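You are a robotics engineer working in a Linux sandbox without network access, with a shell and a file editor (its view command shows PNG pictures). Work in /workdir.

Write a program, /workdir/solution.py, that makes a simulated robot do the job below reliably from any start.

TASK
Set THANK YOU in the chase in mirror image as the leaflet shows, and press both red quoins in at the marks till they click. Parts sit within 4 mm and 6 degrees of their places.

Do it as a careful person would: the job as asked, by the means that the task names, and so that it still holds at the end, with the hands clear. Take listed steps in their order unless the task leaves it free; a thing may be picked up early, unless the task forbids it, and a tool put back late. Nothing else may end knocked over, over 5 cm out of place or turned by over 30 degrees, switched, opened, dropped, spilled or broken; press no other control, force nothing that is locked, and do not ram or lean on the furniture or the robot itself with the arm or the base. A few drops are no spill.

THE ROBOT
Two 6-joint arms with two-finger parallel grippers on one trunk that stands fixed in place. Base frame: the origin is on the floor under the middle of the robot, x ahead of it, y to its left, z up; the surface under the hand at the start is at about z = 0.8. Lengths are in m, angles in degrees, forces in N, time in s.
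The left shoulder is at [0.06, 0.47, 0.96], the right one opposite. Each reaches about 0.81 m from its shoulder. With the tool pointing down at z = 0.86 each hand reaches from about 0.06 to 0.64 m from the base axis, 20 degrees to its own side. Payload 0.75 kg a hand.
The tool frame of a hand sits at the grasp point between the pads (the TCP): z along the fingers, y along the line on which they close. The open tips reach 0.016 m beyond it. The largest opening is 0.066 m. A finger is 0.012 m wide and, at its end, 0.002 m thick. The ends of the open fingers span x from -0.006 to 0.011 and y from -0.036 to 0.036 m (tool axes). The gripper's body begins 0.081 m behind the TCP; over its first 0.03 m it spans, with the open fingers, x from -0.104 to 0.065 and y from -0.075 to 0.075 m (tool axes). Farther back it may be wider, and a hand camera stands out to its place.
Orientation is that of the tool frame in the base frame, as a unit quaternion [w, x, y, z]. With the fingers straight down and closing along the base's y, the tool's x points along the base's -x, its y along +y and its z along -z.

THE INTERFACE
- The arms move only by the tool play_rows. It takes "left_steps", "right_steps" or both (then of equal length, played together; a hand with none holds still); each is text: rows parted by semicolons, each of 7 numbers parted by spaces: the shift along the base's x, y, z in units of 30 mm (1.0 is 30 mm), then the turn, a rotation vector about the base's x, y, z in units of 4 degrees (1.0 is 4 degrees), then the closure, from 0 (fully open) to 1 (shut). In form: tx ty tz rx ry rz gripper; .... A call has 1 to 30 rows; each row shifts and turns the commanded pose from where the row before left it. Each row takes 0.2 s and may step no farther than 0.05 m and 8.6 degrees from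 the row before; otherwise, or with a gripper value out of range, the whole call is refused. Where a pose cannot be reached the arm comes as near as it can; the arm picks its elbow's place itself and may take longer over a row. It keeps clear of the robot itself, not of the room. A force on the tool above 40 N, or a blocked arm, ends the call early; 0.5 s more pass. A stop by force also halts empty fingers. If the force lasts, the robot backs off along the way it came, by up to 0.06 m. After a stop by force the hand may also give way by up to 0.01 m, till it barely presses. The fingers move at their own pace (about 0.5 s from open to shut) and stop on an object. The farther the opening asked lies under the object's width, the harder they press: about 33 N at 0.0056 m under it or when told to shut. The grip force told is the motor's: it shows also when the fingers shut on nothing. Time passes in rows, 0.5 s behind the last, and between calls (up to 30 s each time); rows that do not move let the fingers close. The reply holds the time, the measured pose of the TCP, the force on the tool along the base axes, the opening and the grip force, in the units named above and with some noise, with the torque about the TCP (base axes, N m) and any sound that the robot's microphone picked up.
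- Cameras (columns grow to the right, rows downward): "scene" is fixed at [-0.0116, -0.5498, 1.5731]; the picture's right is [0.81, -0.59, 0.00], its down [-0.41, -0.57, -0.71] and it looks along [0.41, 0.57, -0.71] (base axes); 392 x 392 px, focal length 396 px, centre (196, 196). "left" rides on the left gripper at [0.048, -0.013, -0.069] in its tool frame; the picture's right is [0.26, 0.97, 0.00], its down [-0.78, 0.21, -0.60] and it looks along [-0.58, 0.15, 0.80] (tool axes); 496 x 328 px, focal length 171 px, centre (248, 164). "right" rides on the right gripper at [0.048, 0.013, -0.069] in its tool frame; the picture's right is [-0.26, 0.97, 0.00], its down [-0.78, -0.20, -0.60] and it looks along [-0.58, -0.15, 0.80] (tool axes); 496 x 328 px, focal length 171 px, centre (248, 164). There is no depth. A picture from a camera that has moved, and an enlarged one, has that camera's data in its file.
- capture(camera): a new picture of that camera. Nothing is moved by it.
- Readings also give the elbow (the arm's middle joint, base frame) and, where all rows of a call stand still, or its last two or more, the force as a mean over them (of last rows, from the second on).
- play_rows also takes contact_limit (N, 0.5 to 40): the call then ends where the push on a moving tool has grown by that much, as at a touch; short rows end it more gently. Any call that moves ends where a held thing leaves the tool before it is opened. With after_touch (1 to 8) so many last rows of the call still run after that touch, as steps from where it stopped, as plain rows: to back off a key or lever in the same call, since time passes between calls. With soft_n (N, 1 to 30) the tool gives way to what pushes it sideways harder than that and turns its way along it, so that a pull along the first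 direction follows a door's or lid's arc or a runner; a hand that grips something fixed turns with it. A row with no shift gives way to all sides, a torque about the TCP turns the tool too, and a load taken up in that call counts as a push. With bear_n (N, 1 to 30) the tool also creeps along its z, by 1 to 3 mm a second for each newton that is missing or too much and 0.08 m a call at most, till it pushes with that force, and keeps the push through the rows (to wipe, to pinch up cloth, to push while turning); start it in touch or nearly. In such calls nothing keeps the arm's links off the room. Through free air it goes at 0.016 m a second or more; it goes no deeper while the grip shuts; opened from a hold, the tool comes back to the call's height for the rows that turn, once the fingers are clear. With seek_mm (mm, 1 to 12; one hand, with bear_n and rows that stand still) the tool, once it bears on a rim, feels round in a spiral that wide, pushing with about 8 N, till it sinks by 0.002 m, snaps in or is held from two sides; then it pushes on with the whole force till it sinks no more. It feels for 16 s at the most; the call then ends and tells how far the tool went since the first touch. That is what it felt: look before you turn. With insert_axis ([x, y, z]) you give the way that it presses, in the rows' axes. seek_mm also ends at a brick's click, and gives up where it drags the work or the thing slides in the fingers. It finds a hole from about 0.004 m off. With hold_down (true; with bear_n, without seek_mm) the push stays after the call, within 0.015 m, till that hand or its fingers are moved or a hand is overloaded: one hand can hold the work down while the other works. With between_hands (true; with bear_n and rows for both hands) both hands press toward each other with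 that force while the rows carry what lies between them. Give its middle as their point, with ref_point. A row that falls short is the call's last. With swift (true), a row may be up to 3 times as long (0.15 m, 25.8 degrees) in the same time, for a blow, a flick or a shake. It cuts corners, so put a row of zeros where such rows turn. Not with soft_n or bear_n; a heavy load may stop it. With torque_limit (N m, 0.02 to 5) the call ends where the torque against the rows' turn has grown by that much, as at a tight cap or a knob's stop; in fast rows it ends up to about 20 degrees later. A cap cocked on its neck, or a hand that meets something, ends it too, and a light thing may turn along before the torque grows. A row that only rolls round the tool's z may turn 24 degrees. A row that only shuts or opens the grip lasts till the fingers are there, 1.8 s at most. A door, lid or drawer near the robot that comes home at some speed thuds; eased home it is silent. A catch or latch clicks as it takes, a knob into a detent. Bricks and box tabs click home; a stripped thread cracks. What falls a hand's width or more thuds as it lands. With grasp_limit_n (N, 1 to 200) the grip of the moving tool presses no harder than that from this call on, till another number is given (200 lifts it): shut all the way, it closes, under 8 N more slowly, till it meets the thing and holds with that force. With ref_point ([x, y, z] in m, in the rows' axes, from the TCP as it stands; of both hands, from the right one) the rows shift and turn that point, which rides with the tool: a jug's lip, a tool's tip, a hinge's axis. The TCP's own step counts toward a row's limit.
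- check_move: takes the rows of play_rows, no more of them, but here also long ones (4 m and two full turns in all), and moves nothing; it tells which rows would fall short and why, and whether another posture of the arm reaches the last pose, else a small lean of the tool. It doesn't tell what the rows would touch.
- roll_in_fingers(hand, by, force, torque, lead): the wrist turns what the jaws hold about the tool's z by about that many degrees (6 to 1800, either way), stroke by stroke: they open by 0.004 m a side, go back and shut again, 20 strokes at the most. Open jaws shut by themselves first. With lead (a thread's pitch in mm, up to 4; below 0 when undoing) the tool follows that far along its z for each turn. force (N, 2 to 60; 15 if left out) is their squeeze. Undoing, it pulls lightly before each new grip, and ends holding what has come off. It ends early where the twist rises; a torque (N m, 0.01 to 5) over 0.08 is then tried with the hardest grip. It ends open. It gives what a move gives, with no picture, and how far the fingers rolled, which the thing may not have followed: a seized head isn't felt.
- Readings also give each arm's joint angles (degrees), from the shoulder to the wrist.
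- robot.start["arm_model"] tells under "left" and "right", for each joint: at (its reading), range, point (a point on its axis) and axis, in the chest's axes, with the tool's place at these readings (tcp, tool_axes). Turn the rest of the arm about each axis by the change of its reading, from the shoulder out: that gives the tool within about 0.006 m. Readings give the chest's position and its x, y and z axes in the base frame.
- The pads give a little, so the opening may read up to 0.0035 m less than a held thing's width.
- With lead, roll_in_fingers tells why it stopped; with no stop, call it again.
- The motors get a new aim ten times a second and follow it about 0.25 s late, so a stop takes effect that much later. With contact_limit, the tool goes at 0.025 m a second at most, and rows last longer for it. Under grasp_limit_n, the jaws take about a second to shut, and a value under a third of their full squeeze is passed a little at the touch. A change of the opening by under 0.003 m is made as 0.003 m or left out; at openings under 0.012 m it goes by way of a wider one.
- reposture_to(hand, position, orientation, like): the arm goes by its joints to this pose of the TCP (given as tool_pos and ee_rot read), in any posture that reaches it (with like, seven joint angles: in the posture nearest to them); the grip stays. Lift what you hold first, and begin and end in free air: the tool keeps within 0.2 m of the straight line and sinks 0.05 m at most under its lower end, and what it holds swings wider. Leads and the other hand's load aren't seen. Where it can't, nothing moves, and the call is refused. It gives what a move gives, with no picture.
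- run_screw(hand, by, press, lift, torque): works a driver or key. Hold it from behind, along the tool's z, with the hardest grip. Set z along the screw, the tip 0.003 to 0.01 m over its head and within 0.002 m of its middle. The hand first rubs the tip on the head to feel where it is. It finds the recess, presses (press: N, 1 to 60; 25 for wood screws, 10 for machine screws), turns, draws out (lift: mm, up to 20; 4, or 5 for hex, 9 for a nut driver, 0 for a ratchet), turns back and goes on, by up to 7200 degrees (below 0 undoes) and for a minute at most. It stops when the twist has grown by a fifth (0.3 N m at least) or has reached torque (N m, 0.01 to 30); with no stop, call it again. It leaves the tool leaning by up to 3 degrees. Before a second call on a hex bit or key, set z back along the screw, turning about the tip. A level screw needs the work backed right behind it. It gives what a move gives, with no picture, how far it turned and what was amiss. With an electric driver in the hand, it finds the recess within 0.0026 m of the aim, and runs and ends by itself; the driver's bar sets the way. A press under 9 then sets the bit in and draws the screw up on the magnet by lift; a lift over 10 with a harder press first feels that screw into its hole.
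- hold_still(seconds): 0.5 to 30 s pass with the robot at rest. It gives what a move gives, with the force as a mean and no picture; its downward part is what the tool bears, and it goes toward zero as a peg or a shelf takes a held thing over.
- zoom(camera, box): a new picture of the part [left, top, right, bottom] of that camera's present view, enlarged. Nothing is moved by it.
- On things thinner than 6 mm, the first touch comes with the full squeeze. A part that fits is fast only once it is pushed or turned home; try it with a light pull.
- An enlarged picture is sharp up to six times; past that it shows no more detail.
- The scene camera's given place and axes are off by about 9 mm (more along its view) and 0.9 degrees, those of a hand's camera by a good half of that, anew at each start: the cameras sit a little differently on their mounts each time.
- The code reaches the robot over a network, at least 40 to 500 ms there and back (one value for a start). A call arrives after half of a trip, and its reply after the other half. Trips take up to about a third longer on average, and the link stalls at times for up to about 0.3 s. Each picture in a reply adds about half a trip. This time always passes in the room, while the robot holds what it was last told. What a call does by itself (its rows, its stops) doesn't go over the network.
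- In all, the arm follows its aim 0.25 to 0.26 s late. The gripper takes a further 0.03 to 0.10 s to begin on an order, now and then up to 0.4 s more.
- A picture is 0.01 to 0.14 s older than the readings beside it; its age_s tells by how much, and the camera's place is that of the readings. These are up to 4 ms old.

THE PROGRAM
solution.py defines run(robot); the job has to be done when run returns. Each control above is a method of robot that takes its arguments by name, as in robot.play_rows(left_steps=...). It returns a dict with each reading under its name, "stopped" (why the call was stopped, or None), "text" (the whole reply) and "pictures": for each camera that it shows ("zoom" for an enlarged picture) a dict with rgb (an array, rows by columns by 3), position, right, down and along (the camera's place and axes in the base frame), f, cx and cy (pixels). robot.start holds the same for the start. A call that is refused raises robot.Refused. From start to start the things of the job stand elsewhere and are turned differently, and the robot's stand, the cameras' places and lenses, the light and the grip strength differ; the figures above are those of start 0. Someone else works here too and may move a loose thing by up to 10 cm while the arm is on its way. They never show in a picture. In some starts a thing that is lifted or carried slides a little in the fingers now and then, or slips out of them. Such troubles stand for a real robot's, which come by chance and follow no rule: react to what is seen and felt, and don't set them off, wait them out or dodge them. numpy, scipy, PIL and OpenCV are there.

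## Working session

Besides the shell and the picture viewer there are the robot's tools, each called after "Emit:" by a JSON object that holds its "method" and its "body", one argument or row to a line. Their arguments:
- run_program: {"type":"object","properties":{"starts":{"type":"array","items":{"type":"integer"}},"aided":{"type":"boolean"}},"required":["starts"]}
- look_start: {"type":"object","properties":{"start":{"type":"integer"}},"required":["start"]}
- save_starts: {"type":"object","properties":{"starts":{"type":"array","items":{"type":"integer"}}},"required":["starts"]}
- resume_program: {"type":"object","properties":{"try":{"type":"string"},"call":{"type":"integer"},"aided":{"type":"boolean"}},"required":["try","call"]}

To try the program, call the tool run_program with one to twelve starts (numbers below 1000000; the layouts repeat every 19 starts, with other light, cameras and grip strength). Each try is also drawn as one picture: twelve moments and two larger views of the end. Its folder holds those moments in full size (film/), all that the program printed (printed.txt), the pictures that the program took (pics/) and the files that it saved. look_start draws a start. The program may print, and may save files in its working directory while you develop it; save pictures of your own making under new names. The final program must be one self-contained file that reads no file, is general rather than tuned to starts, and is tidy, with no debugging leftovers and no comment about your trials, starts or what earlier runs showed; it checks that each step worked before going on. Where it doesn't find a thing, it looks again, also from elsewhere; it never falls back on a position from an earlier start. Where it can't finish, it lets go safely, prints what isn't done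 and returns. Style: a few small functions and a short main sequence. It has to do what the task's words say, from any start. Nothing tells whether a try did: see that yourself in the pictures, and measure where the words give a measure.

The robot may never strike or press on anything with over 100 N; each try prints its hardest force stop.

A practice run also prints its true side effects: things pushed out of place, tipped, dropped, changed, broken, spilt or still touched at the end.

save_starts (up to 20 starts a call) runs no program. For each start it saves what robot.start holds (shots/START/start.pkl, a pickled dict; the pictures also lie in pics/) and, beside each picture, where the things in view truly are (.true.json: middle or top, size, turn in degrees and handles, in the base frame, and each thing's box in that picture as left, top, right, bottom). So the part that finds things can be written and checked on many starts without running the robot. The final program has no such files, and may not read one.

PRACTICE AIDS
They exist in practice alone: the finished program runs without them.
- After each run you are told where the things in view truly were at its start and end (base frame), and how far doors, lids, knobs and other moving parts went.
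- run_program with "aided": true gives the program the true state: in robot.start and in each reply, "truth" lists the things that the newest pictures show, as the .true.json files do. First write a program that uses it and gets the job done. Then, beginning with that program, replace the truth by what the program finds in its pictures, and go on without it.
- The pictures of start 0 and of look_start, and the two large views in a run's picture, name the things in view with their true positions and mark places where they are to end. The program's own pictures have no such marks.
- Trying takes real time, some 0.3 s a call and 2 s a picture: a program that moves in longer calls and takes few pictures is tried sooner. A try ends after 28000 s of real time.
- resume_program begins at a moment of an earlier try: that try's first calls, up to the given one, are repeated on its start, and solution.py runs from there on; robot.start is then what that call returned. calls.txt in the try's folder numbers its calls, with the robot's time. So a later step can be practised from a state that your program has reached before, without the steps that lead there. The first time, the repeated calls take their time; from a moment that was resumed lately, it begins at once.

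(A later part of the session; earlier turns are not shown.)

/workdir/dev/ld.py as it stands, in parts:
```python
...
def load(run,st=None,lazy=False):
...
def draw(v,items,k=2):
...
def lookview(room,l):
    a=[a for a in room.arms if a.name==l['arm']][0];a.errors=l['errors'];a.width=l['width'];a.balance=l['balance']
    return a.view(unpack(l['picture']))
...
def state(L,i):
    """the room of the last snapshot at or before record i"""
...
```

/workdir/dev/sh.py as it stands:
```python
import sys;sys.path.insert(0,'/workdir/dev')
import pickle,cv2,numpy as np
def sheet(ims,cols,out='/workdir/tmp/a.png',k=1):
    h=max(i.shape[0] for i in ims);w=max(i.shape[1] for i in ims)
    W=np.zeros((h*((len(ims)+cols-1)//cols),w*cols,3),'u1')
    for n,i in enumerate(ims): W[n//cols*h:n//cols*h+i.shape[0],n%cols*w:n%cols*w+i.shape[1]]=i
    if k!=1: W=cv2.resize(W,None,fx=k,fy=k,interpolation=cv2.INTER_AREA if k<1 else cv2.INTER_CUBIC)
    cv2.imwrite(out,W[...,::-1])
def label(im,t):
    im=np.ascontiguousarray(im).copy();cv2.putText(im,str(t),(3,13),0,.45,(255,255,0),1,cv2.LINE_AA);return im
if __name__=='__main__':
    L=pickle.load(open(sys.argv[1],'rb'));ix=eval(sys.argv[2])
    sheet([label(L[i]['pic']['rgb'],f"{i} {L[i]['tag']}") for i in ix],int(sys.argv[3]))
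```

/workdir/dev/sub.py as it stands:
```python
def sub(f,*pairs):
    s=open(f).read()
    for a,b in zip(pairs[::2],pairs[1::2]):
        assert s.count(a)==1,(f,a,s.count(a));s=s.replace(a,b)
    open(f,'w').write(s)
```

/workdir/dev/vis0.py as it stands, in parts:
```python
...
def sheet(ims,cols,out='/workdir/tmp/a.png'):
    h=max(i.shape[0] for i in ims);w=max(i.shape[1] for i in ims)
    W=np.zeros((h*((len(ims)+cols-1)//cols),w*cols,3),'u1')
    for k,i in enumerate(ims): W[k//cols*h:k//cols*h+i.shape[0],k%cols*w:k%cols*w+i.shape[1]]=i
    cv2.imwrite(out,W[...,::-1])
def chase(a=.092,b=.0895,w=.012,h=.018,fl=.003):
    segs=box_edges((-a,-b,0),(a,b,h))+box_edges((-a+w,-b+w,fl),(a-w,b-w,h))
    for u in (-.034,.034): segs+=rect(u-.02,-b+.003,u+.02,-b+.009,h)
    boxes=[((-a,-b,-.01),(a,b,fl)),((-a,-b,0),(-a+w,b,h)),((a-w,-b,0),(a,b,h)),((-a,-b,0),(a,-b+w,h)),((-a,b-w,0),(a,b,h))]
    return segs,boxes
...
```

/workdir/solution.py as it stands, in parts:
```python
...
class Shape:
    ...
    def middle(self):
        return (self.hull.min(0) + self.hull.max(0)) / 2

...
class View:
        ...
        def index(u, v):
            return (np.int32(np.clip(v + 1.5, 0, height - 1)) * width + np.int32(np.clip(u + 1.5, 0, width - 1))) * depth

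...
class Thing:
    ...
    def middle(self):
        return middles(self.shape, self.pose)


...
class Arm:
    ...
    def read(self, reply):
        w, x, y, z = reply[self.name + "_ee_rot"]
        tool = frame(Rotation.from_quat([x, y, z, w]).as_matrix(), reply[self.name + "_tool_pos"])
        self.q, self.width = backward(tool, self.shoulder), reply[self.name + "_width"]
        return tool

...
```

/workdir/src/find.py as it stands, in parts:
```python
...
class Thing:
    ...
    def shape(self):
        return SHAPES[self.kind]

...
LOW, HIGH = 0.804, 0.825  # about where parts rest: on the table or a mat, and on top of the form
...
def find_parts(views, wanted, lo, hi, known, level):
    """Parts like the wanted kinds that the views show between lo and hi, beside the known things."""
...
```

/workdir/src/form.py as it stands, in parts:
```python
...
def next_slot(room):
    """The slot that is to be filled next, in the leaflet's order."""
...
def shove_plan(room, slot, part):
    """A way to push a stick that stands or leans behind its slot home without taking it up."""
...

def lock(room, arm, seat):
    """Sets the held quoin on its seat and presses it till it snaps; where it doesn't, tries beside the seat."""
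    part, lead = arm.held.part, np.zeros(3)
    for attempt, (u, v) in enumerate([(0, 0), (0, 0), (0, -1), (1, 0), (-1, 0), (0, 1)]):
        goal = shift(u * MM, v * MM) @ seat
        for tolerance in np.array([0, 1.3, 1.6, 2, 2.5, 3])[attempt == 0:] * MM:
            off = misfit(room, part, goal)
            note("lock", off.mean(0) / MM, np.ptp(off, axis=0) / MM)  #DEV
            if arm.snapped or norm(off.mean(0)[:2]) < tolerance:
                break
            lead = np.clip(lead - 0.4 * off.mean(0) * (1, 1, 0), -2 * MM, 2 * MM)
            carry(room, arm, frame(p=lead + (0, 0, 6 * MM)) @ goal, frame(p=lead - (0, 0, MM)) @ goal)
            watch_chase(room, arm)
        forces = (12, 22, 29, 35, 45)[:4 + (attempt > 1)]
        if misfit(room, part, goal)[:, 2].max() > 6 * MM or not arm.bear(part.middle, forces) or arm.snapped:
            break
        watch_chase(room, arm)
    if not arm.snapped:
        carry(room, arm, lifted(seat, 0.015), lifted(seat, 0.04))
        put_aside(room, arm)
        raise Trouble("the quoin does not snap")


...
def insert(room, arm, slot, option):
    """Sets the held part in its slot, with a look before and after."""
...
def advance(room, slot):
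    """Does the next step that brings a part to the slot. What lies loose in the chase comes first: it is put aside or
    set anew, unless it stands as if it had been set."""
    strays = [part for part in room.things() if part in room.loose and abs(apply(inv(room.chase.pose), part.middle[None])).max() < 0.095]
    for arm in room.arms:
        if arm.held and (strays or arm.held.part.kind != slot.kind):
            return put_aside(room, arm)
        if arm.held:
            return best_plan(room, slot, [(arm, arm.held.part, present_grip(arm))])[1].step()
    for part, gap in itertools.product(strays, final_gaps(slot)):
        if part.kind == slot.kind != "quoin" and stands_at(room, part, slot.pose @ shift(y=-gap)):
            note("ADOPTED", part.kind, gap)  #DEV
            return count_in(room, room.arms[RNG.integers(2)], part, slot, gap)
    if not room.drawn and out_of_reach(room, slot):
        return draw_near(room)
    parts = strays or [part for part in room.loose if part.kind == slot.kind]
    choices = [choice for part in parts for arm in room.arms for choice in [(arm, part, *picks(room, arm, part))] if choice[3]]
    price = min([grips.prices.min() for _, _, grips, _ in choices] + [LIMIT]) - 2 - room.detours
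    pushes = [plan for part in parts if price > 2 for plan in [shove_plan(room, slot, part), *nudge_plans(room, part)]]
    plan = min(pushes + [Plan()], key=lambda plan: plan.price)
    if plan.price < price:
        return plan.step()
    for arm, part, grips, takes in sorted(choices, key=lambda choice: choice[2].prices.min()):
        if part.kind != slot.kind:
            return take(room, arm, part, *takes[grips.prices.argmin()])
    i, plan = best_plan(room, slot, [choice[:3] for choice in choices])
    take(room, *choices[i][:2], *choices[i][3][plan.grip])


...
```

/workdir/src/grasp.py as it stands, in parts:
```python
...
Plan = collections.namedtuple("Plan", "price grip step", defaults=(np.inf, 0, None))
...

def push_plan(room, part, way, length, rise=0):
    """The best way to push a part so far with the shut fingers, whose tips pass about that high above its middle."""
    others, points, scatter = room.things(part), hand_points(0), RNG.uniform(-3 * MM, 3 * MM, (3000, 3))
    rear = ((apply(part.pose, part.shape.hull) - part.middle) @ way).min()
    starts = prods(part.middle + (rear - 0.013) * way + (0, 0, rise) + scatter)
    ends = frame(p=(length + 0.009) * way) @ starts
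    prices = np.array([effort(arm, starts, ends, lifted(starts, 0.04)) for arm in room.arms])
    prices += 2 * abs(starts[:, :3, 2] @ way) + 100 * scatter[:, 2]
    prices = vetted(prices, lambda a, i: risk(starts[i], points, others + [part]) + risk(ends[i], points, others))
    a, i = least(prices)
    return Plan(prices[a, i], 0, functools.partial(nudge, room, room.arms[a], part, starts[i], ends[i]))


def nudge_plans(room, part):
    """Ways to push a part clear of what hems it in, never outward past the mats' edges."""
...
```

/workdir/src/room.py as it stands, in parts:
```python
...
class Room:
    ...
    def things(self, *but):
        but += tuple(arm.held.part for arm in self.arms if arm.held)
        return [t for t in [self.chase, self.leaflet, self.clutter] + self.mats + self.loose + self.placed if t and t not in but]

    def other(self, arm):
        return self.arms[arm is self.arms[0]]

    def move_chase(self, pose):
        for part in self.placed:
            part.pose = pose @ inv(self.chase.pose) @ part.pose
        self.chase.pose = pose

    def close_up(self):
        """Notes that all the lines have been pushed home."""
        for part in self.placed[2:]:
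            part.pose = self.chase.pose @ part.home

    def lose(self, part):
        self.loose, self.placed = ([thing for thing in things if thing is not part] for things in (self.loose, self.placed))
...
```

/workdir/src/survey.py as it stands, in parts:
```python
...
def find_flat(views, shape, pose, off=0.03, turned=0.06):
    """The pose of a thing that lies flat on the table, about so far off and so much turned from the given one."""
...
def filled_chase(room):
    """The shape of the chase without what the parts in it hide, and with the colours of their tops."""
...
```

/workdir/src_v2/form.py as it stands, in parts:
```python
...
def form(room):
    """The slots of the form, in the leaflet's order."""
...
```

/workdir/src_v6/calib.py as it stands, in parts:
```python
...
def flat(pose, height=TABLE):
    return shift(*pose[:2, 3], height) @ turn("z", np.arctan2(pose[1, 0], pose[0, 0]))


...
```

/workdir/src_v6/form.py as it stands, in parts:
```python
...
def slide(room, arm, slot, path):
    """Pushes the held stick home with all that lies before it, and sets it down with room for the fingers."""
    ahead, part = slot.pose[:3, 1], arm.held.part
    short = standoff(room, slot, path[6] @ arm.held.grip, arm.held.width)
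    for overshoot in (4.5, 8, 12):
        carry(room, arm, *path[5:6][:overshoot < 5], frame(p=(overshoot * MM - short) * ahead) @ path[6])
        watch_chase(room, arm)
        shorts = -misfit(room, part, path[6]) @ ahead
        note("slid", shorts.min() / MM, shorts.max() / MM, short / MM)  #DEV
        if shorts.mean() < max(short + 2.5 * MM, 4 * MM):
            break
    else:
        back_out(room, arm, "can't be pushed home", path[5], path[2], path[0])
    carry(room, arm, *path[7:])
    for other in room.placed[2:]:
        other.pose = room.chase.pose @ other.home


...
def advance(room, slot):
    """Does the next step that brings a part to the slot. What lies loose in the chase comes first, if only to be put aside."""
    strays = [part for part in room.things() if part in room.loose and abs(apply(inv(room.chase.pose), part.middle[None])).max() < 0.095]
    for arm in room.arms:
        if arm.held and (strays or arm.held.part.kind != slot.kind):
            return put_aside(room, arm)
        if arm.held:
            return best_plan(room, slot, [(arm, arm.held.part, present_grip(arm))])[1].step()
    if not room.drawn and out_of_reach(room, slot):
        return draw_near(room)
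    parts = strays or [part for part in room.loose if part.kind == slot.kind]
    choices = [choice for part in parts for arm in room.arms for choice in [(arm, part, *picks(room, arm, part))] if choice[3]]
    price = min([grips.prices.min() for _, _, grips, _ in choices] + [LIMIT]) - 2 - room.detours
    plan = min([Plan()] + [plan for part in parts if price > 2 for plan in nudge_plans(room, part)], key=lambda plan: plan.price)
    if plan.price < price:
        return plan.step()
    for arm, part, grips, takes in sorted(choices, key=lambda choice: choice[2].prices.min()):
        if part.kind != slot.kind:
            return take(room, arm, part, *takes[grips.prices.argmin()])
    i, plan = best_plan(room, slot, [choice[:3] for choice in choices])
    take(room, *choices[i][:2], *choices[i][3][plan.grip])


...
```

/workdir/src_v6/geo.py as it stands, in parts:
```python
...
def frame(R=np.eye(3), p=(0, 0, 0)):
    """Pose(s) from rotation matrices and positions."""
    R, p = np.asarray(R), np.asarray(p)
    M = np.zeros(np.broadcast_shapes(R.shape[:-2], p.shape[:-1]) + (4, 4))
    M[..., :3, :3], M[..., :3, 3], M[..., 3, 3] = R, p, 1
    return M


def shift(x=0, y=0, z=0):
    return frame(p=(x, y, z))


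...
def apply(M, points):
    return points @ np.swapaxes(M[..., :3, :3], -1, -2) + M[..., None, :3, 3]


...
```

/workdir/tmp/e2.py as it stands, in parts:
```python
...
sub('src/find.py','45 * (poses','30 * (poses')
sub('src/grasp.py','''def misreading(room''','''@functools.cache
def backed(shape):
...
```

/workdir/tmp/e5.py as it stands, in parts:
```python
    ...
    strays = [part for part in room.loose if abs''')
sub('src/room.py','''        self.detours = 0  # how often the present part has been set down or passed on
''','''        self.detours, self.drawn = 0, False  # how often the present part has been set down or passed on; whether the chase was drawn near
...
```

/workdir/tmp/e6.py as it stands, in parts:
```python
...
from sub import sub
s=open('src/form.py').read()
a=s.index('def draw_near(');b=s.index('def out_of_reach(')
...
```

View /workdir/tmp/a.png

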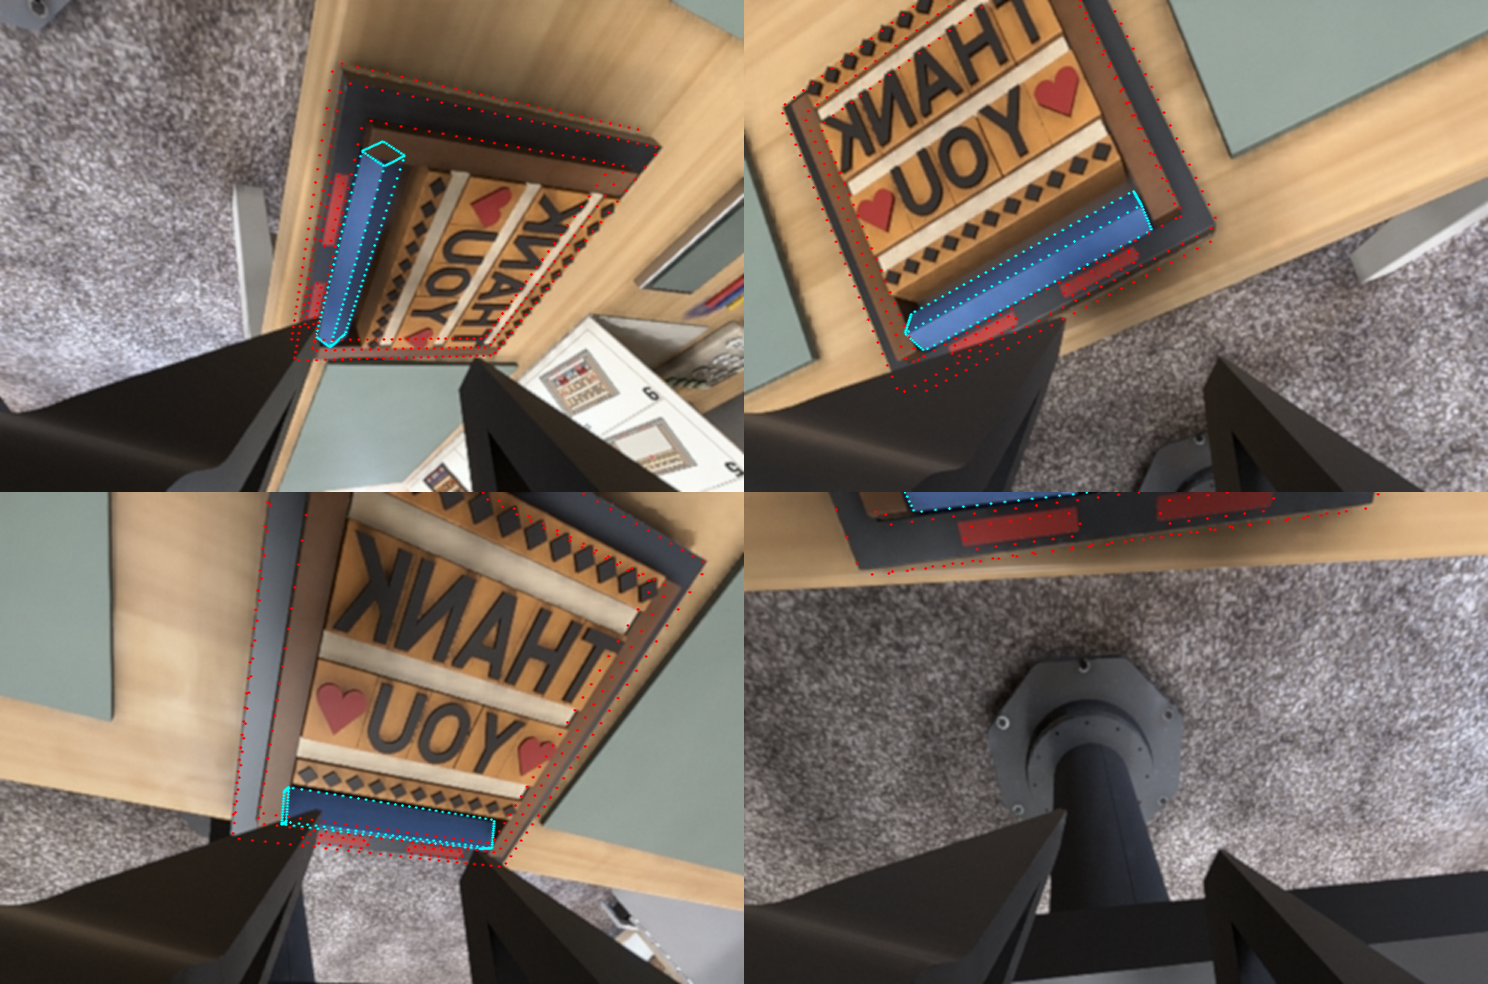

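```bash
cd /workdir && head -40 runs/045_start324/notes.txt | cut -c1-160; grep -n "def shove_plan" solution.py; tail -22 solution.py | cut -c1-200
```

```text
 1094 #2 state at call 484
 1094 #2 ===== blue 17
 1094 #2 travel right [0. 0. 0. 0. 0.]
 1095 #3 travel left [0. 0. 0. 0. 0.]
 1096 #5 travel left [0. 0. 0. 0. 0.]
 1100 #7 travel left [0. 0. 0. 0. 0.]
 1102 #9 travel left [0. 0. 0. 0. 0.]
 1104 #11 travel left [0. 0. 0. 0. 0.]
 1106 #13 track heart [-1.   1.7 -0.8  0.1 -1.9 -0.6] 0.524 gain [18.] JUMP1
 1107 #14 track Y [-1.1  2.  -1.1  0.4 -0.4  0.2] 0.547 gain [23.] JUMP1
 1107 #15 track O [-2.4  2.2 -1.   0.4 -0.4  0.5] 0.625 gain [28.] JUMP1
 1107 #16 track U [-2.2  2.2 -1.3  0.1 -0.9 -0.2] 0.595 gain [33.] JUMP1
 1107 #17 track heart [-2.5  2.4 -0.7  1.1 -0.5 -0.5] 0.550 gain [16.] JUMP1
 1107 #18 track spacer [-2.   1.7 -0.2 -0.1 -0.  -0.6] 0.641 gain [4.] 
 1108 #19 track border [-1.7  2.  -0.9  0.3  0.3 -0. ] 0.514 gain [30.] JUMP1
 1110 #20 gather missing () unsure ()
 1110 #20 gather missing () unsure ()
 1110 #20 gather missing () unsure ()
 1110 #20 gather missing () unsure ()
 1110 #20 travel left [0. 0. 0. 0. 0.]
 1115 #23 track blue [ 0.8  0.4  0.1 -1.5  1.2  1.9] 0.781 gain [-1.] 
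 1120 #25 nudged blue [0.0292 0.0023 0.    ]
 1120 #25 travel left [0. 0. 0. 0. 0.]
 1122 #27 travel left [0. 0. 0. 0. 0.]
 1124 #29 travel left [0. 0. 0. 0. 0.]
 1127 #31 flat [0.4739 0.0126 0.7998] (0.730 0.649 272.040)
 1127 #31 travel left [0. 0. 0. 0. 0.]
 1130 #33 travel left [0. 0. 0. 0. 0.]
 1133 #35 travel left [0. 0. 0. 0. 0.]
 1136 #37 travel left [0. 0. 0. 0. 0.]
 1137 #39 travel left [0. 0. 0. 0. 0.]
 1141 #41 track heart [-0.5 -0.1  0.2  0.  -0.   0.1] 0.513 gain [11.] 
 1141 #42 track Y [-0.7  0.2  0.2  0.1 -0.  -0.7] 0.568 gain [-5.] 
 1141 #43 track O [-1.8  0.1  0.1  0.  -0.1  0.6] 0.651 gain [3.] 
 1142 #44 track U [-2.4  0.2  0.1  0.1 -0.2 -2.3] 0.579 gain [5.] 
 1142 #45 track heart [-2.2  0.7  0.1 -0.  -0.1 -0.9] 0.528 gain [5.] 
 1142 #46 track spacer [-1.   0.1  0.3  0.1 -0.  -0.2] 0.633 gain [11.] 
 1142 #47 track border [-1.1  0.1  0.  -0.1  0.   0.2] 0.485 gain [3.] 
 1145 #48 gather missing () unsure ()
 1145 #48 gather missing () unsure ()
1873:def shove_plan(room, slot, part):
            put_aside(room, arm)
    for arm in list(room.busy):
        room.travel(arm, room.rest_pose(arm), alone=False)


STATE='eJzF2XtcTGkfAPAu04VWRCLF1tbSuoSyiuiJWZJWqehC1Mw0nGqaqbnoQoxLEcdqdaJSWioiUk21uT4IRdbWeC1K01UX3VVyid5T09jVx0n6iPNHc+ac5zzP73yfy/mdiU8Kv6oj1bMFYnooiUZhMLAVldIoicL24mDrML2ew0yKFx1DSQz6Bi6GKnIQFo/hR

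def run(robot):
    room=restore(Counted(robot),STATE)
    pics=[robot.capture(camera=h)['pictures'][h] for h in SHOULDERS]
    r=robot.hold_still(seconds=.5)
    record('start',start={k:v for k,v in r.items() if k!='pictures'},pics=pics)
    for a in room.arms: a.aim=a.read(r);a.moves=0;a.opening=a.width;a.setbacks=[]
    room.busy=set(room.arms);room.close_up();b=[p for p in room.loose if p.kind=="blue"][0];b.pose=room.chase.pose@next_slot(room).pose;room.lose(b);room.drawn=True
    try:
        for _ in range(3):
            snapshot(room)
            if len(room.placed)<20: set_next(room)
        overview(room,room.arms[0],apply(room.chase.pose,room.chase.shape.hull),1)
    except Exception as e: note(traceback.format_exc());print('error',e)
    persist(room,retire)
    print(len(room.placed),round(time.time()-_T0))
```

```bash
cd /workdir/dev && cat > t_47.py <<'E'
from ld import *
L=load(45,324,lazy=True);room=state(L,5);room.astray=False;room.detours=1;room.unchecked=None;room.drawn=True
room.busy=set(room.arms)
for a in room.arms: a.held=None
room.move_chase(flat(shift(0.4739,0.0126,0.8)@frame(room.chase.pose[:3,:3])))
idx=[i for i,l in enumerate(L) if l['tag']=='look' and 30<i<41];print(idx)
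views=[lookview(room,L[i]) for i in idx]
room.move_chase(find_flat(views,filled_chase(room),room.chase.pose,.01,.05))
b=room.lost[0];c=room.chase.pose[:2,3]
f=find_parts(views,['blue'],c-.12,c+.12,[t for t in room.things() if t.kind not in('mat','clutter')],LOW)
p=f[0];room.loose.append(p);slot=next_slot(room)
pose=inv(room.chase.pose@slot.pose)@p.pose
print(pose, (apply(pose,p.shape.hull)*1e3).round(1), p.shape.size*1e3)
pl=shove_plan(room,slot,p);print(pl.price)
ims=[draw(v,[(p.shape,p.pose),(room.chase.shape,room.chase.pose,(255,0,0))],1.3) for v in [lookview(room,L[22])]+views[:3]]
sheet(ims,2)
E
python3 t_47.py; cd ..; sed -n 40,60p runs/045_start324/notes.txt | cut -c1-120
```

```text
[32, 34, 36, 38, 40]
[[-1.00  0.00  0.00 -0.00]
 [-0.00  0.07 -1.00  0.00]
 [-0.00 -1.00 -0.07  0.01]
 [ 0.00  0.00  0.00  1.00]] [[ 65.60   4.00  14.70]
 [ 65.70 -14.00  13.40]
 [ 65.70   4.90   1.80]
 [ 65.70 -13.00   0.40]
 [-66.40   3.70  14.20]
 [-66.30 -14.30  12.90]
 [-66.30   4.60   1.30]
 [-66.30 -13.30  -0.10]] [ 132.00   13.00   18.00]
inf
 1145 #48 gather missing () unsure ()
 1145 #48 gather missing () unsure ()
 1145 #48 gather missing () unsure ()
 1145 #48 TROUBLE there is no way to bring a blue part to its place
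 1145 #48 travel left [0. 0. 0. 0. 0.]
 1151 #50 travel left [0. 0. 0. 0. 0.]
 1154 #52 travel left [0. 0. 0. 0. 0.]
 1156 #54 travel left [0. 0. 0. 0. 0.]
 1158 #56 travel left [0. 0. 0. 0. 0.]
 1161 #58 track heart [-0.2  0.6  0.1 -0.1  0.  -0.1] 0.544 gain [10.] 
 1162 #59 track Y [-0.2  0.4  0.2  0.  -0.1  0.4] 0.537 gain [0.] 
 1162 #60 track O [-0.5  0.1  0.2 -0.   0.1 -1.1] 0.651 gain [-4.] 
 1162 #61 track U [ 0.2  0.2  0.1  0.  -0.1  0.8] 0.589 gain [2.] 
 1162 #62 track heart [-0.2 -0.2 -0.  -0.  -0.  -0. ] 0.585 gain [0.] 
 1162 #63 track spacer [-0.1  0.2  0.  -0.  -0.   0.2] 0.692 gain [-0.] 
 1163 #64 track border [ 0.  -0.1  0.1 -0.2 -0.1 -0.5] 0.544 gain [6.] 
 1165 #65 gather missing () unsure ()
 1165 #65 gather missing () unsure ()
 1165 #65 gather missing () unsure ()
 1165 #65 gather missing () unsure ()
 1166 #65 TROUBLE there is no way to bring a blue part to its place
```

View /workdir/tmp/a.png

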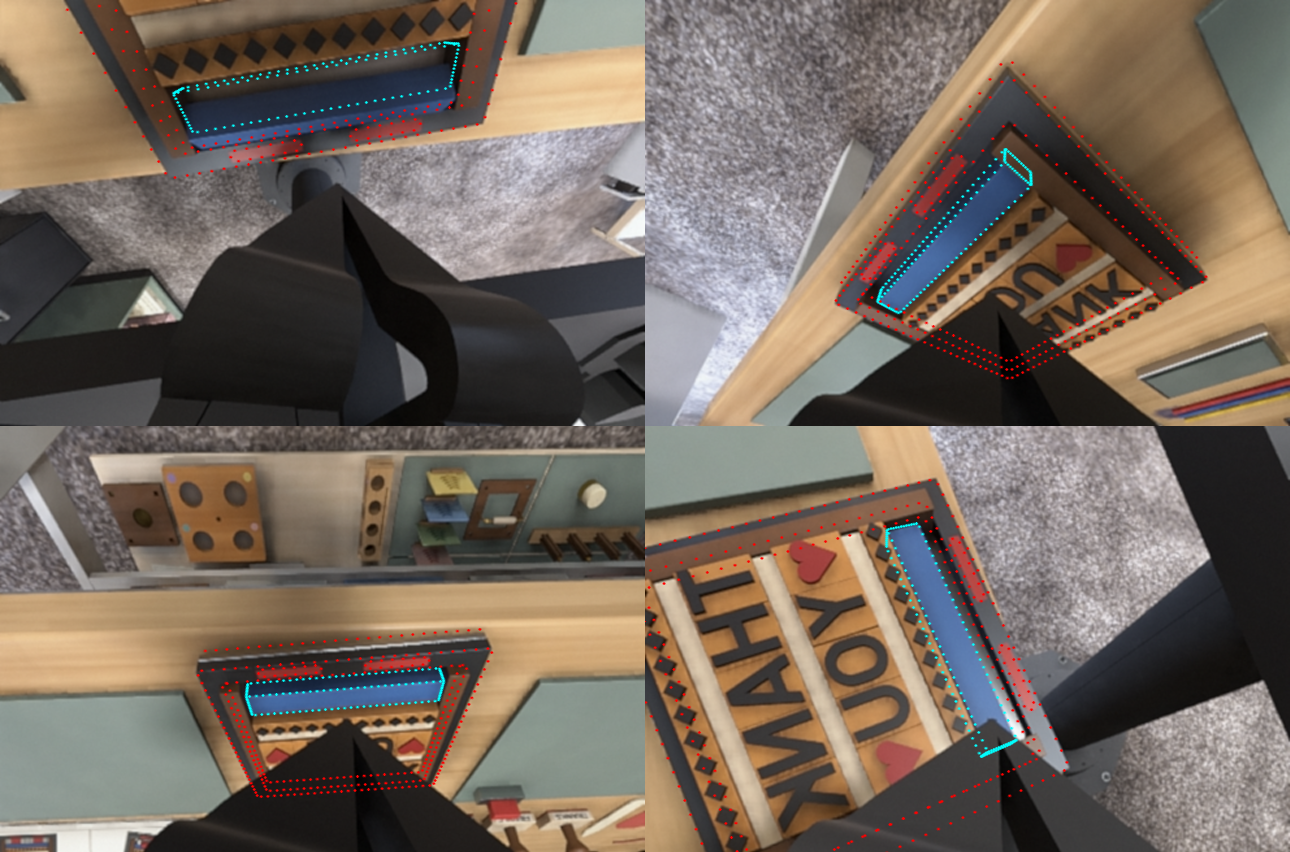

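```bash
cd /workdir && python3 - <<'E'
import sys,re;sys.path.insert(0,'dev')
from sub import sub
s=open('src/form.py').read()
a=s.index('def shove_plan');b=s.index('def lock(')
open('src/form.py','w').write(s[:a]+s[b:])
sub('src/form.py',"    room.close_up()\n","    for other in room.placed[2:]:\n        other.pose = room.chase.pose @ other.home\n",
"""    pushes = [plan for part in parts if price > 2 for plan in [shove_plan(room, slot, part), *nudge_plans(room, part)]]
    plan = min(pushes + [Plan()], key=lambda plan: plan.price)
""","""    plan = min([Plan()] + [plan for part in parts if price > 2 for plan in nudge_plans(room, part)], key=lambda plan: plan.price)
""")
sub('src/room.py','''    def close_up(self):
        """Notes that all the lines have been pushed home."""
        for part in self.placed[2:]:
            part.pose = self.chase.pose @ part.home

''','')
sub('src/grasp.py','def push_plan(room, part, way, length, rise=0):','def push_plan(room, part, way, length):',
'"""The best way to push a part so far with the shut fingers, whose tips pass about that high above its middle."""','"""The best way to push a part so far with the shut fingers."""',
' * way + (0, 0, rise) + scatter)',' * way + scatter)')
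E
./final.sh; awk 'length>140' solution.py; diff tmp/final_v1.py solution.py; cp -r src src_v7; cp solution.py tmp/final_v2.py; ./mk.sh src/main.py
```

```text
  2073  14671 108762 solution.py
569c569
< def track(views, thing, others, sigma, mishaps=(), toll=15):
---
> def track(views, thing, others, sigma, mishaps=(), far=5, toll=15):
571,572c571,572
<     jumped: by far more than sigma, or by one of the mishaps (moves in its own axes)."""
<     guesses = [(np.eye(4), sigma), (np.eye(4), 5 * sigma)] + [(mishap, 2 * sigma) for mishap in mishaps]
---
>     jumped: by about far times sigma, or by one of the mishaps (moves in its own axes)."""
>     guesses = [(np.eye(4), sigma), (np.eye(4), far * sigma)] + [(mishap, 2 * sigma) for mishap in mishaps]
1182a1183,1186
>         for other in room.placed[2:][-7:] * int(norm(last - form) < 0.1 and radius == 0.12):  # it may have pushed these aside
>             sigma = np.array([1, 3, 0.2, 0.1, 0.1, 1.5]) * MM * other.shape.lever
>             pose, seen, _ = track(views, other, room.things(other, room.clutter), sigma)
>             other.pose = pose if seen > 0.4 else other.pose
1523a1528,1540
> def push_plan(room, part, way, length):
>     """The best way to push a part so far with the shut fingers."""
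>     others, points, scatter = room.things(part), hand_points(0), RNG.uniform(-3 * MM, 3 * MM, (3000, 3))
>     rear = ((apply(part.pose, part.shape.hull) - part.middle) @ way).min()
>     starts = prods(part.middle + (rear - 0.013) * way + scatter)
>     ends = frame(p=(length + 0.009) * way) @ starts
>     prices = np.array([effort(arm, starts, ends, lifted(starts, 0.04)) for arm in room.arms])
>     prices += 2 * abs(starts[:, :3, 2] @ way) + 100 * scatter[:, 2]
>     prices = vetted(prices, lambda a, i: risk(starts[i], points, others + [part]) + risk(ends[i], points, others))
>     a, i = least(prices)
>     return Plan(prices[a, i], 0, functools.partial(nudge, room, room.arms[a], part, starts[i], ends[i]))
> 
> 
1526d1542
<     others, points, centre = room.things(part), hand_points(0), np.mean([mat.middle for mat in room.mats], 0)
1529,1531c1545,1547
<         way, path = np.sign(length) * axis, frame(p=np.outer(np.linspace(0, length, 16), axis)) @ part.pose
<         gap = gaps(lifted(path, 2 * MM), np.r_[part.shape.edges[:, 0], part.shape.skin[:, 0]], others)
<         before, after = abs(middles(part.shape, path[[0, -1]]) - centre)
---
>         path = frame(p=np.outer(np.linspace(0, length, 16), axis)) @ part.pose
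>         gap = gaps(lifted(path, 2 * MM), np.r_[part.shape.edges[:, 0], part.shape.skin[:, 0]], room.things(part))
>         before, after = abs(middles(part.shape, path[[0, -1]]) - np.mean([mat.middle for mat in room.mats], 0))
1533,1540c1549,1550
<             rear = ((apply(part.pose, part.shape.hull) - part.middle) @ way).min()
<             starts = prods(part.middle + (rear - 0.013) * way + RNG.uniform(-3 * MM, 3 * MM, (3000, 3)))
<             ends = frame(p=(abs(length) + 0.009) * way) @ starts
<             prices = np.array([effort(arm, starts, ends, lifted(starts, 0.04)) for arm in room.arms]) + 2 * abs(starts[:, :3, 2] @ way)
<             prices = vetted(prices, lambda a, i: risk(starts[i], points, others + [part]) + risk(ends[i], points, others))
<             a, i = least(prices)
<             step = functools.partial(nudge, room, room.arms[a], part, starts[i], ends[i])
<             yield Plan(prices[a, i] + pick_price(room, part, path[-1]), 0, step)
---
>             plan = push_plan(room, part, np.sign(length) * axis, abs(length))
>             yield plan._replace(price=plan.price + pick_price(room, part, path[-1]))
1544c1554
<     """Pushes a part with the shut fingers; it and the chase have to be found anew afterward."""
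---
>     """Pushes a part with the shut fingers, unless a close look shows it to lie otherwise; then it counts as lost."""
1750c1760,1761
<     fits = [track([view], Thing("chase", flat(room.chase.pose)), others + held, sigma) for view in views]
---
>     far, toll = np.array([5, 5, 1, 1, 1, 5]), 15 + 5 * min(len(arm.setbacks), 3)  # it can only slide; doubt weighs less after setbacks
>     fits = [track([view], Thing("chase", flat(room.chase.pose)), others + held, sigma, (), far, toll) for view in views]
1769,1770c1780,1785
<     """Takes the held part slowly through poses in the chase's axes; it may touch on the way."""
<     go(arm, *room.chase.pose @ np.array(poses) @ arm.held.grip, pace=0.007, touch=True)
---
>     """Takes the held part slowly through poses in the chase's axes; it may touch on the way. Where the
>     fingertips reach below the part, it goes so much higher, lest they drag the chase along."""
>     poses = room.chase.pose @ np.array(poses)
>     tools = poses @ arm.held.grip
>     overhangs = lowest(arm.held.part.shape, poses) - apply(tools, finger_points(arm.width))[..., 2].min(1)
>     go(arm, *frame(p=np.outer(overhangs.clip(0), (0, 0, 1))) @ tools, pace=0.007, touch=True)
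1819a1835,1851
> def count_in(room, arm, part, slot, gap):
>     """Counts the part as set, by the gap short of its slot; the arm is to inspect it."""
>     part.home, part.gap, part.pose = slot.pose, gap, room.chase.pose @ slot.pose @ shift(y=-gap)
>     room.loose.remove(part)
>     room.placed.append(part)
>     room.unchecked = slot.kind != "quoin" and arm
> 
> 
> def final_gaps(slot):
>     """The gaps by which a part may be left short of its slot."""
>     return slot.gaps if slot.slide is None else [max(RELEASES[slot.kind][1], 0) * MM, 0]
> 
> 
> def stands_at(room, part, goal):
>     return any((abs(misfit(room, part, goal @ flip)) < np.array([5, 5, 3]) * MM).all() for flip in flips(part.kind))
> 
> 
1843,1847c1875
<     part.home, part.gap = slot.pose, option[1] if slot.slide is None else max(RELEASES[slot.kind][1], 0) * MM
<     part.pose = room.chase.pose @ slot.pose @ shift(y=-part.gap)
<     room.loose.remove(part)
<     room.placed.append(part)
<     room.unchecked = slot.kind != "quoin" and arm
---
>     count_in(room, arm, part, slot, option[1] if slot.slide is None else final_gaps(slot)[0])
1887c1915
<     in_view = part.kind in GLYPHS and not room.other(arm).held
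---
>     in_view = part.kind in GLYPHS and arm in room.busy and not room.other(arm).held
1890,1891c1918,1921
<     if amiss or reading:
<         pose, seen, amiss, reading = examine(room, overview(room, arm, apply(part.pose, part.shape.hull), 2, views), part)
---
>     for hand in (arm, room.other(arm)):
>         if (amiss or reading) and not hand.held:
>             views = overview(room, hand, apply(part.pose, part.shape.hull), 2, views)
>             pose, seen, amiss, reading = examine(room, views, part)
1927c1957,1958
<     """Does the next step that brings a part to the slot. What lies loose in the chase comes first, if only to be put aside."""
---
>     """Does the next step that brings a part to the slot. What lies loose in the chase comes first: it is put aside or
>     set anew, unless it stands as if it had been set."""
1933a1965,1967
>     for part, gap in itertools.product(strays, final_gaps(slot)):
>         if part.kind == slot.kind != "quoin" and stands_at(room, part, slot.pose @ shift(y=-gap)):
>             return count_in(room, room.arms[RNG.integers(2)], part, slot, gap)
```

Emit:
{"method": "run_program", "body": {
  "starts": [346,350,348,343,349,360]
}}

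```text
start 346: the program ran to its end; ended at 2193 s after 940 calls; force stops 0; side effects: none; picture: runs/046_start346/film.png
truly, at the start (base frame, m): printing chase middle [0.543, 0.021, 0.809], turned -179.0 degrees; letter t block middle [0.597, 0.395, 0.82], turned -151.0 degrees; letter h block middle [0.631, 0.299, 0.82], turned 60.0 degrees; letter a block middle [0.526, 0.268, 0.82], turned -163.0 degrees; letter n block middle [0.54, 0.416, 0.82], turned 157.0 degrees; letter k block middle [0.677, 0.21, 0.82], turned 97.0 degrees; heart block middle [0.481, 0.359, 0.82], turned -131.0 degrees; letter y block middle [0.696, 0.155, 0.816], turned 80.0 degrees; letter o block middle [0.471, 0.212, 0.818], turned -72.0 degrees; letter u block middle [0.453, 0.275, 0.813], turned 8.0 degrees; heart block middle [0.566, 0.478, 0.817], turned 9.0 degrees; long side stick middle [0.58, -0.13, 0.817], turned 0.0 degrees; long side stick middle [0.608, -0.329, 0.817], turned 179.0 degrees; diamond border middle [0.459, -0.219, 0.806], turned 86.0 degrees; diamond border middle [0.58, -0.41, 0.82], turned 0.0 degrees; pale spacer stick middle [0.58, -0.17, 0.817], turned 0.0 degrees
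truly, at the end (base frame, m): printing chase middle [0.548, 0.013, 0.809], turned -179.0 degrees; letter t block middle [0.496, -0.026, 0.82], turned -179.0 degrees; letter h block middle [0.522, -0.025, 0.82], turned 1.0 degrees; letter a block middle [0.549, -0.025, 0.82], turned -179.0 degrees; letter n block middle [0.577, -0.024, 0.82], turned -179.0 degrees; letter k block middle [0.603, -0.023, 0.82], turned -179.0 degrees; heart block middle [0.602, 0.021, 0.82], turned -179.0 degrees; letter y block middle [0.523, 0.019, 0.82], turned -179.0 degrees; letter o block middle [0.55, 0.019, 0.82], turned -179.0 degrees; letter u block middle [0.576, 0.02, 0.82], turned -179.0 degrees; heart block middle [0.496, 0.018, 0.82], turned -179.0 degrees; long side stick middle [0.622, 0.015, 0.817], turned 91.0 degrees; long side stick middle [0.475, 0.012, 0.817], turned -89.0 degrees; diamond border middle [0.548, 0.053, 0.82], turned -179.0 degrees; diamond border middle [0.55, -0.058, 0.82], turned 1.0 degrees; pale spacer stick middle [0.551, -0.047, 0.817], turned 1.0 degrees
Trying again: the quoin part is not in the fingers.
Trying again: the left arm was stopped.
Trying again: the fingers missed the quoin part.
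Trying again: there is no way to bring a quoin part to its place.
Trying again: the fingers missed the quoin part.
Not done: a quoin part is lost. Still to set: quoin.
19 2163

start 350: the program ran to its end; ended at 1542 s after 576 calls; force stops 0; side effects: none; picture: runs/046_start350/film.png
truly, at the start (base frame, m): printing chase middle [0.458, 0.015, 0.809], turned 174.0 degrees; letter t block middle [0.574, 0.292, 0.82], turned -40.0 degrees; letter h block middle [0.41, 0.198, 0.82], turned -3.0 degrees; letter a block middle [0.461, 0.274, 0.82], turned -19.0 degrees; letter n block middle [0.473, 0.459, 0.82], turned -24.0 degrees; letter k block middle [0.488, 0.348, 0.82], turned -94.0 degrees; heart block middle [0.509, 0.226, 0.82], turned -6.0 degrees; letter y block middle [0.4, 0.325, 0.82], turned 129.0 degrees; letter o block middle [0.505, 0.157, 0.819], turned -147.0 degrees; letter u block middle [0.609, 0.453, 0.814], turned 78.0 degrees; heart block middle [0.614, 0.239, 0.813], turned 14.0 degrees; long side stick middle [0.48, -0.13, 0.817], turned 0.0 degrees; long side stick middle [0.48, -0.33, 0.817], turned 0.0 degrees; diamond border middle [0.369, -0.309, 0.812], turned -91.0 degrees; diamond border middle [0.447, -0.446, 0.816], turned 164.0 degrees; pale spacer stick middle [0.42, -0.163, 0.817], turned -2.0 degrees
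truly, at the end (base frame, m): printing chase middle [0.459, 0.011, 0.809], turned 174.0 degrees; letter t block middle [0.403, -0.021, 0.82], turned 174.0 degrees; letter h block middle [0.429, -0.024, 0.82], turned 174.0 degrees; letter a block middle [0.455, -0.026, 0.82], turned 174.0 degrees; letter n block middle [0.483, -0.029, 0.82], turned 174.0 degrees; letter k block middle [0.509, -0.031, 0.82], turned 174.0 degrees; heart block middle [0.513, 0.012, 0.82], turned 174.0 degrees; letter y block middle [0.434, 0.02, 0.82], turned 174.0 degrees; letter o block middle [0.461, 0.018, 0.82], turned 174.0 degrees; letter u block middle [0.488, 0.015, 0.82], turned 174.0 degrees; heart block middle [0.408, 0.023, 0.82], turned 174.0 degrees; long side stick middle [0.532, 0.004, 0.817], turned 84.0 degrees; long side stick middle [0.386, 0.019, 0.817], turned -96.0 degrees; diamond border middle [0.464, 0.051, 0.82], turned 174.0 degrees; diamond border middle [0.452, -0.059, 0.82], turned -6.0 degrees; pale spacer stick middle [0.459, -0.004, 0.817], turned 174.0 degrees
The form is set and both quoins have clicked.
20 1615

start 348: the program ran to its end; ended at 1398 s after 585 calls; force stops 0; side effects: none; picture: runs/046_start348/film.png
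truly, at the start (base frame, m): printing chase middle [0.475, 0.171, 0.809], turned 89.0 degrees; letter t block middle [0.471, 0.446, 0.82], turned -86.0 degrees; letter h block middle [0.5, 0.549, 0.82], turned -133.0 degrees; letter a block middle [0.596, 0.46, 0.817], turned -162.0 degrees; letter n block middle [0.42, 0.376, 0.82], turned -97.0 degrees; letter k block middle [0.439, 0.517, 0.82], turned -133.0 degrees; heart block middle [0.467, 0.634, 0.816], turned -136.0 degrees; letter y block middle [0.532, 0.456, 0.82], turned 135.0 degrees; letter o block middle [0.472, 0.324, 0.82], turned 178.0 degrees; letter u block middle [0.595, 0.515, 0.817], turned -136.0 degrees; heart block middle [0.412, 0.419, 0.82], turned -90.0 degrees; long side stick middle [0.47, 0.014, 0.817], turned -3.0 degrees; long side stick middle [0.461, -0.186, 0.817], turned -3.0 degrees; diamond border middle [0.466, -0.066, 0.82], turned -3.0 degrees; diamond border middle [0.565, -0.096, 0.82], turned -88.0 degrees; pale spacer stick middle [0.447, -0.025, 0.817], turned -173.0 degrees
truly, at the end (base frame, m): printing chase middle [0.474, 0.172, 0.809], turned 89.0 degrees; letter t block middle [0.437, 0.227, 0.82], turned 89.0 degrees; letter h block middle [0.437, 0.2, 0.82], turned -91.0 degrees; letter a block middle [0.436, 0.173, 0.82], turned 89.0 degrees; letter n block middle [0.436, 0.145, 0.82], turned -91.0 degrees; letter k block middle [0.435, 0.119, 0.82], turned 89.0 degrees; heart block middle [0.481, 0.225, 0.82], turned 89.0 degrees; letter y block middle [0.481, 0.198, 0.82], turned 89.0 degrees; letter o block middle [0.48, 0.171, 0.82], turned -91.0 degrees; letter u block middle [0.48, 0.144, 0.82], turned 89.0 degrees; heart block middle [0.479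, 0.118, 0.82], turned 89.0 degrees; long side stick middle [0.473, 0.098, 0.817], turned -1.0 degrees; long side stick middle [0.475, 0.245, 0.817], turned 179.0 degrees; diamond border middle [0.403, 0.173, 0.82], turned -91.0 degrees; diamond border middle [0.514, 0.172, 0.82], turned -91.0 degrees; pale spacer stick middle [0.414, 0.172, 0.817], turned 89.0 degrees
Trying again: the left arm was stopped on its way.
The form is set and both quoins have clicked.
20 1468

start 343: the program ran to its end; ended at 1850 s after 693 calls; force stops 0; side effects: none; picture: runs/046_start343/film.png
truly, at the start (base frame, m): printing chase middle [0.507, 0.004, 0.809], turned -87.0 degrees; letter t block middle [0.587, 0.295, 0.82], turned -91.0 degrees; letter h block middle [0.511, 0.458, 0.82], turned -155.0 degrees; letter a block middle [0.421, 0.171, 0.818], turned 104.0 degrees; letter n block middle [0.537, 0.203, 0.82], turned 160.0 degrees; letter k block middle [0.431, 0.312, 0.82], turned -104.0 degrees; heart block middle [0.487, 0.199, 0.82], turned -84.0 degrees; letter y block middle [0.646, 0.182, 0.816], turned -163.0 degrees; letter o block middle [0.555, 0.141, 0.817], turned 19.0 degrees; letter u block middle [0.539, 0.368, 0.82], turned 26.0 degrees; heart block middle [0.422, 0.243, 0.818], turned 64.0 degrees; long side stick middle [0.53, -0.13, 0.817], turned 0.0 degrees; long side stick middle [0.53, -0.33, 0.817], turned 0.0 degrees; diamond border middle [0.53, -0.21, 0.82], turned 0.0 degrees; diamond border middle [0.463, -0.426, 0.82], turned 27.0 degrees; pale spacer stick middle [0.472, -0.182, 0.817], turned 179.0 degrees
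truly, at the end (base frame, m): printing chase middle [0.511, 0.005, 0.809], turned -86.0 degrees; letter t block middle [0.552, -0.046, 0.82], turned -86.0 degrees; letter h block middle [0.55, -0.02, 0.82], turned -86.0 degrees; letter a block middle [0.549, 0.007, 0.82], turned -86.0 degrees; letter n block middle [0.547, 0.034, 0.82], turned 94.0 degrees; letter k block middle [0.545, 0.061, 0.82], turned -86.0 degrees; heart block middle [0.508, -0.048, 0.82], turned -86.0 degrees; letter y block middle [0.506, -0.022, 0.82], turned -86.0 degrees; letter o block middle [0.505, 0.005, 0.82], turned -86.0 degrees; letter u block middle [0.503, 0.032, 0.82], turned -86.0 degrees; heart block middle [0.501, 0.058, 0.82], turned -86.0 degrees; long side stick middle [0.506, 0.078, 0.817], turned 4.0 degrees; long side stick middle [0.516, -0.068, 0.817], turned -176.0 degrees; diamond border middle [0.471, 0.002, 0.82], turned 94.0 degrees; diamond border middle [0.582, 0.01, 0.82], turned 94.0 degrees; pale spacer stick middle [0.571, 0.009, 0.817], turned -86.0 degrees
Trying again: the border part did not go in.
Trying again: the border part did not go in.
Trying again: the border part is not where it was.
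Trying again: the border part is not where it was.
The form is set and both quoins have clicked.
20 1859

start 349: the program ran to its end; ended at 1312 s after 562 calls; force stops 0; side effects: none; picture: runs/046_start349/film.png
truly, at the start (base frame, m): printing chase middle [0.534, 0.01, 0.809], turned -89.0 degrees; letter t block middle [0.509, 0.244, 0.82], turned 8.0 degrees; letter h block middle [0.445, 0.4, 0.82], turned -27.0 degrees; letter a block middle [0.623, 0.335, 0.82], turned -118.0 degrees; letter n block middle [0.43, 0.263, 0.82], turned -74.0 degrees; letter k block middle [0.527, 0.429, 0.82], turned -90.0 degrees; heart block middle [0.45, 0.145, 0.817], turned -156.0 degrees; letter y block middle [0.645, 0.19, 0.815], turned -7.0 degrees; letter o block middle [0.53, 0.179, 0.82], turned -156.0 degrees; letter u block middle [0.529, 0.32, 0.82], turned -45.0 degrees; heart block middle [0.529, 0.473, 0.82], turned -1.0 degrees; long side stick middle [0.522, -0.127, 0.817], turned 2.0 degrees; long side stick middle [0.527, -0.327, 0.817], turned 2.0 degrees; diamond border middle [0.524, -0.207, 0.82], turned 2.0 degrees; diamond border middle [0.529, -0.407, 0.82], turned 2.0 degrees; pale spacer stick middle [0.641, -0.227, 0.809], turned -92.0 degrees
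truly, at the end (base frame, m): printing chase middle [0.536, 0.012, 0.809], turned -89.0 degrees; letter t block middle [0.575, -0.042, 0.82], turned -89.0 degrees; letter h block middle [0.575, -0.016, 0.82], turned 91.0 degrees; letter a block middle [0.574, 0.011, 0.82], turned -89.0 degrees; letter n block middle [0.574, 0.038, 0.82], turned 91.0 degrees; letter k block middle [0.573, 0.065, 0.82], turned -89.0 degrees; heart block middle [0.531, -0.042, 0.82], turned -89.0 degrees; letter y block middle [0.531, -0.015, 0.82], turned -89.0 degrees; letter o block middle [0.53, 0.012, 0.82], turned 91.0 degrees; letter u block middle [0.53, 0.038, 0.82], turned -89.0 degrees; heart block middle [0.529, 0.064, 0.82], turned -89.0 degrees; long side stick middle [0.535, 0.085, 0.817], turned 1.0 degrees; long side stick middle [0.538, -0.062, 0.817], turned 1.0 degrees; diamond border middle [0.607, 0.013, 0.82], turned 91.0 degrees; diamond border middle [0.497, 0.012, 0.82], turned -89.0 degrees; pale spacer stick middle [0.508, 0.012, 0.817], turned -89.0 degrees
Trying again: the right arm was stopped.
Trying again: the left arm was stopped on its way.
The form is set and both quoins have clicked.
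20 1353

start 360: the program ran to its end; ended at 1223 s after 483 calls; force stops 0; side effects: none; picture: runs/046_start360/film.png
truly, at the start (base frame, m): printing chase middle [0.364, -0.044, 0.809], turned -95.0 degrees; letter t block middle [0.303, 0.403, 0.82], turned 29.0 degrees; letter h block middle [0.462, 0.31, 0.82], turned 62.0 degrees; letter a block middle [0.497, 0.105, 0.817], turned -126.0 degrees; letter n block middle [0.323, 0.103, 0.82], turned -73.0 degrees; letter k block middle [0.266, 0.353, 0.817], turned 91.0 degrees; heart block middle [0.414, 0.208, 0.82], turned -24.0 degrees; letter y block middle [0.295, 0.264, 0.82], turned -60.0 degrees; letter o block middle [0.378, 0.112, 0.82], turned -123.0 degrees; letter u block middle [0.359, 0.306, 0.82], turned -42.0 degrees; heart block middle [0.328, 0.175, 0.82], turned -117.0 degrees; long side stick middle [0.385, -0.203, 0.817], turned -4.0 degrees; long side stick middle [0.372, -0.403, 0.817], turned -4.0 degrees; diamond border middle [0.38, -0.283, 0.82], turned -4.0 degrees; diamond border middle [0.429, -0.481, 0.82], turned 16.0 degrees; pale spacer stick middle [0.382, -0.243, 0.817], turned -4.0 degrees
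truly, at the end (base frame, m): printing chase middle [0.365, -0.045, 0.809], turned -94.0 degrees; letter t block middle [0.399, -0.101, 0.82], turned -94.0 degrees; letter h block middle [0.401, -0.076, 0.82], turned -94.0 degrees; letter a block middle [0.403, -0.048, 0.82], turned -94.0 degrees; letter n block middle [0.405, -0.02, 0.82], turned -94.0 degrees; letter k block middle [0.407, 0.006, 0.82], turned -94.0 degrees; heart block middle [0.363, 0.009, 0.82], turned -94.0 degrees; letter y block middle [0.357, -0.071, 0.82], turned -94.0 degrees; letter o block middle [0.359, -0.043, 0.82], turned -94.0 degrees; letter u block middle [0.361, -0.017, 0.82], turned -94.0 degrees; heart block middle [0.355, -0.097, 0.82], turned -94.0 degrees; long side stick middle [0.371, 0.028, 0.817], turned -4.0 degrees; long side stick middle [0.36, -0.118, 0.817], turned -4.0 degrees; diamond border middle [0.436, -0.05, 0.82], turned 86.0 degrees; diamond border middle [0.326, -0.042, 0.82], turned 86.0 degrees; pale spacer stick middle [0.425, -0.049, 0.817], turned -94.0 degrees
The form is set and both quoins have clicked.
20 1294
```

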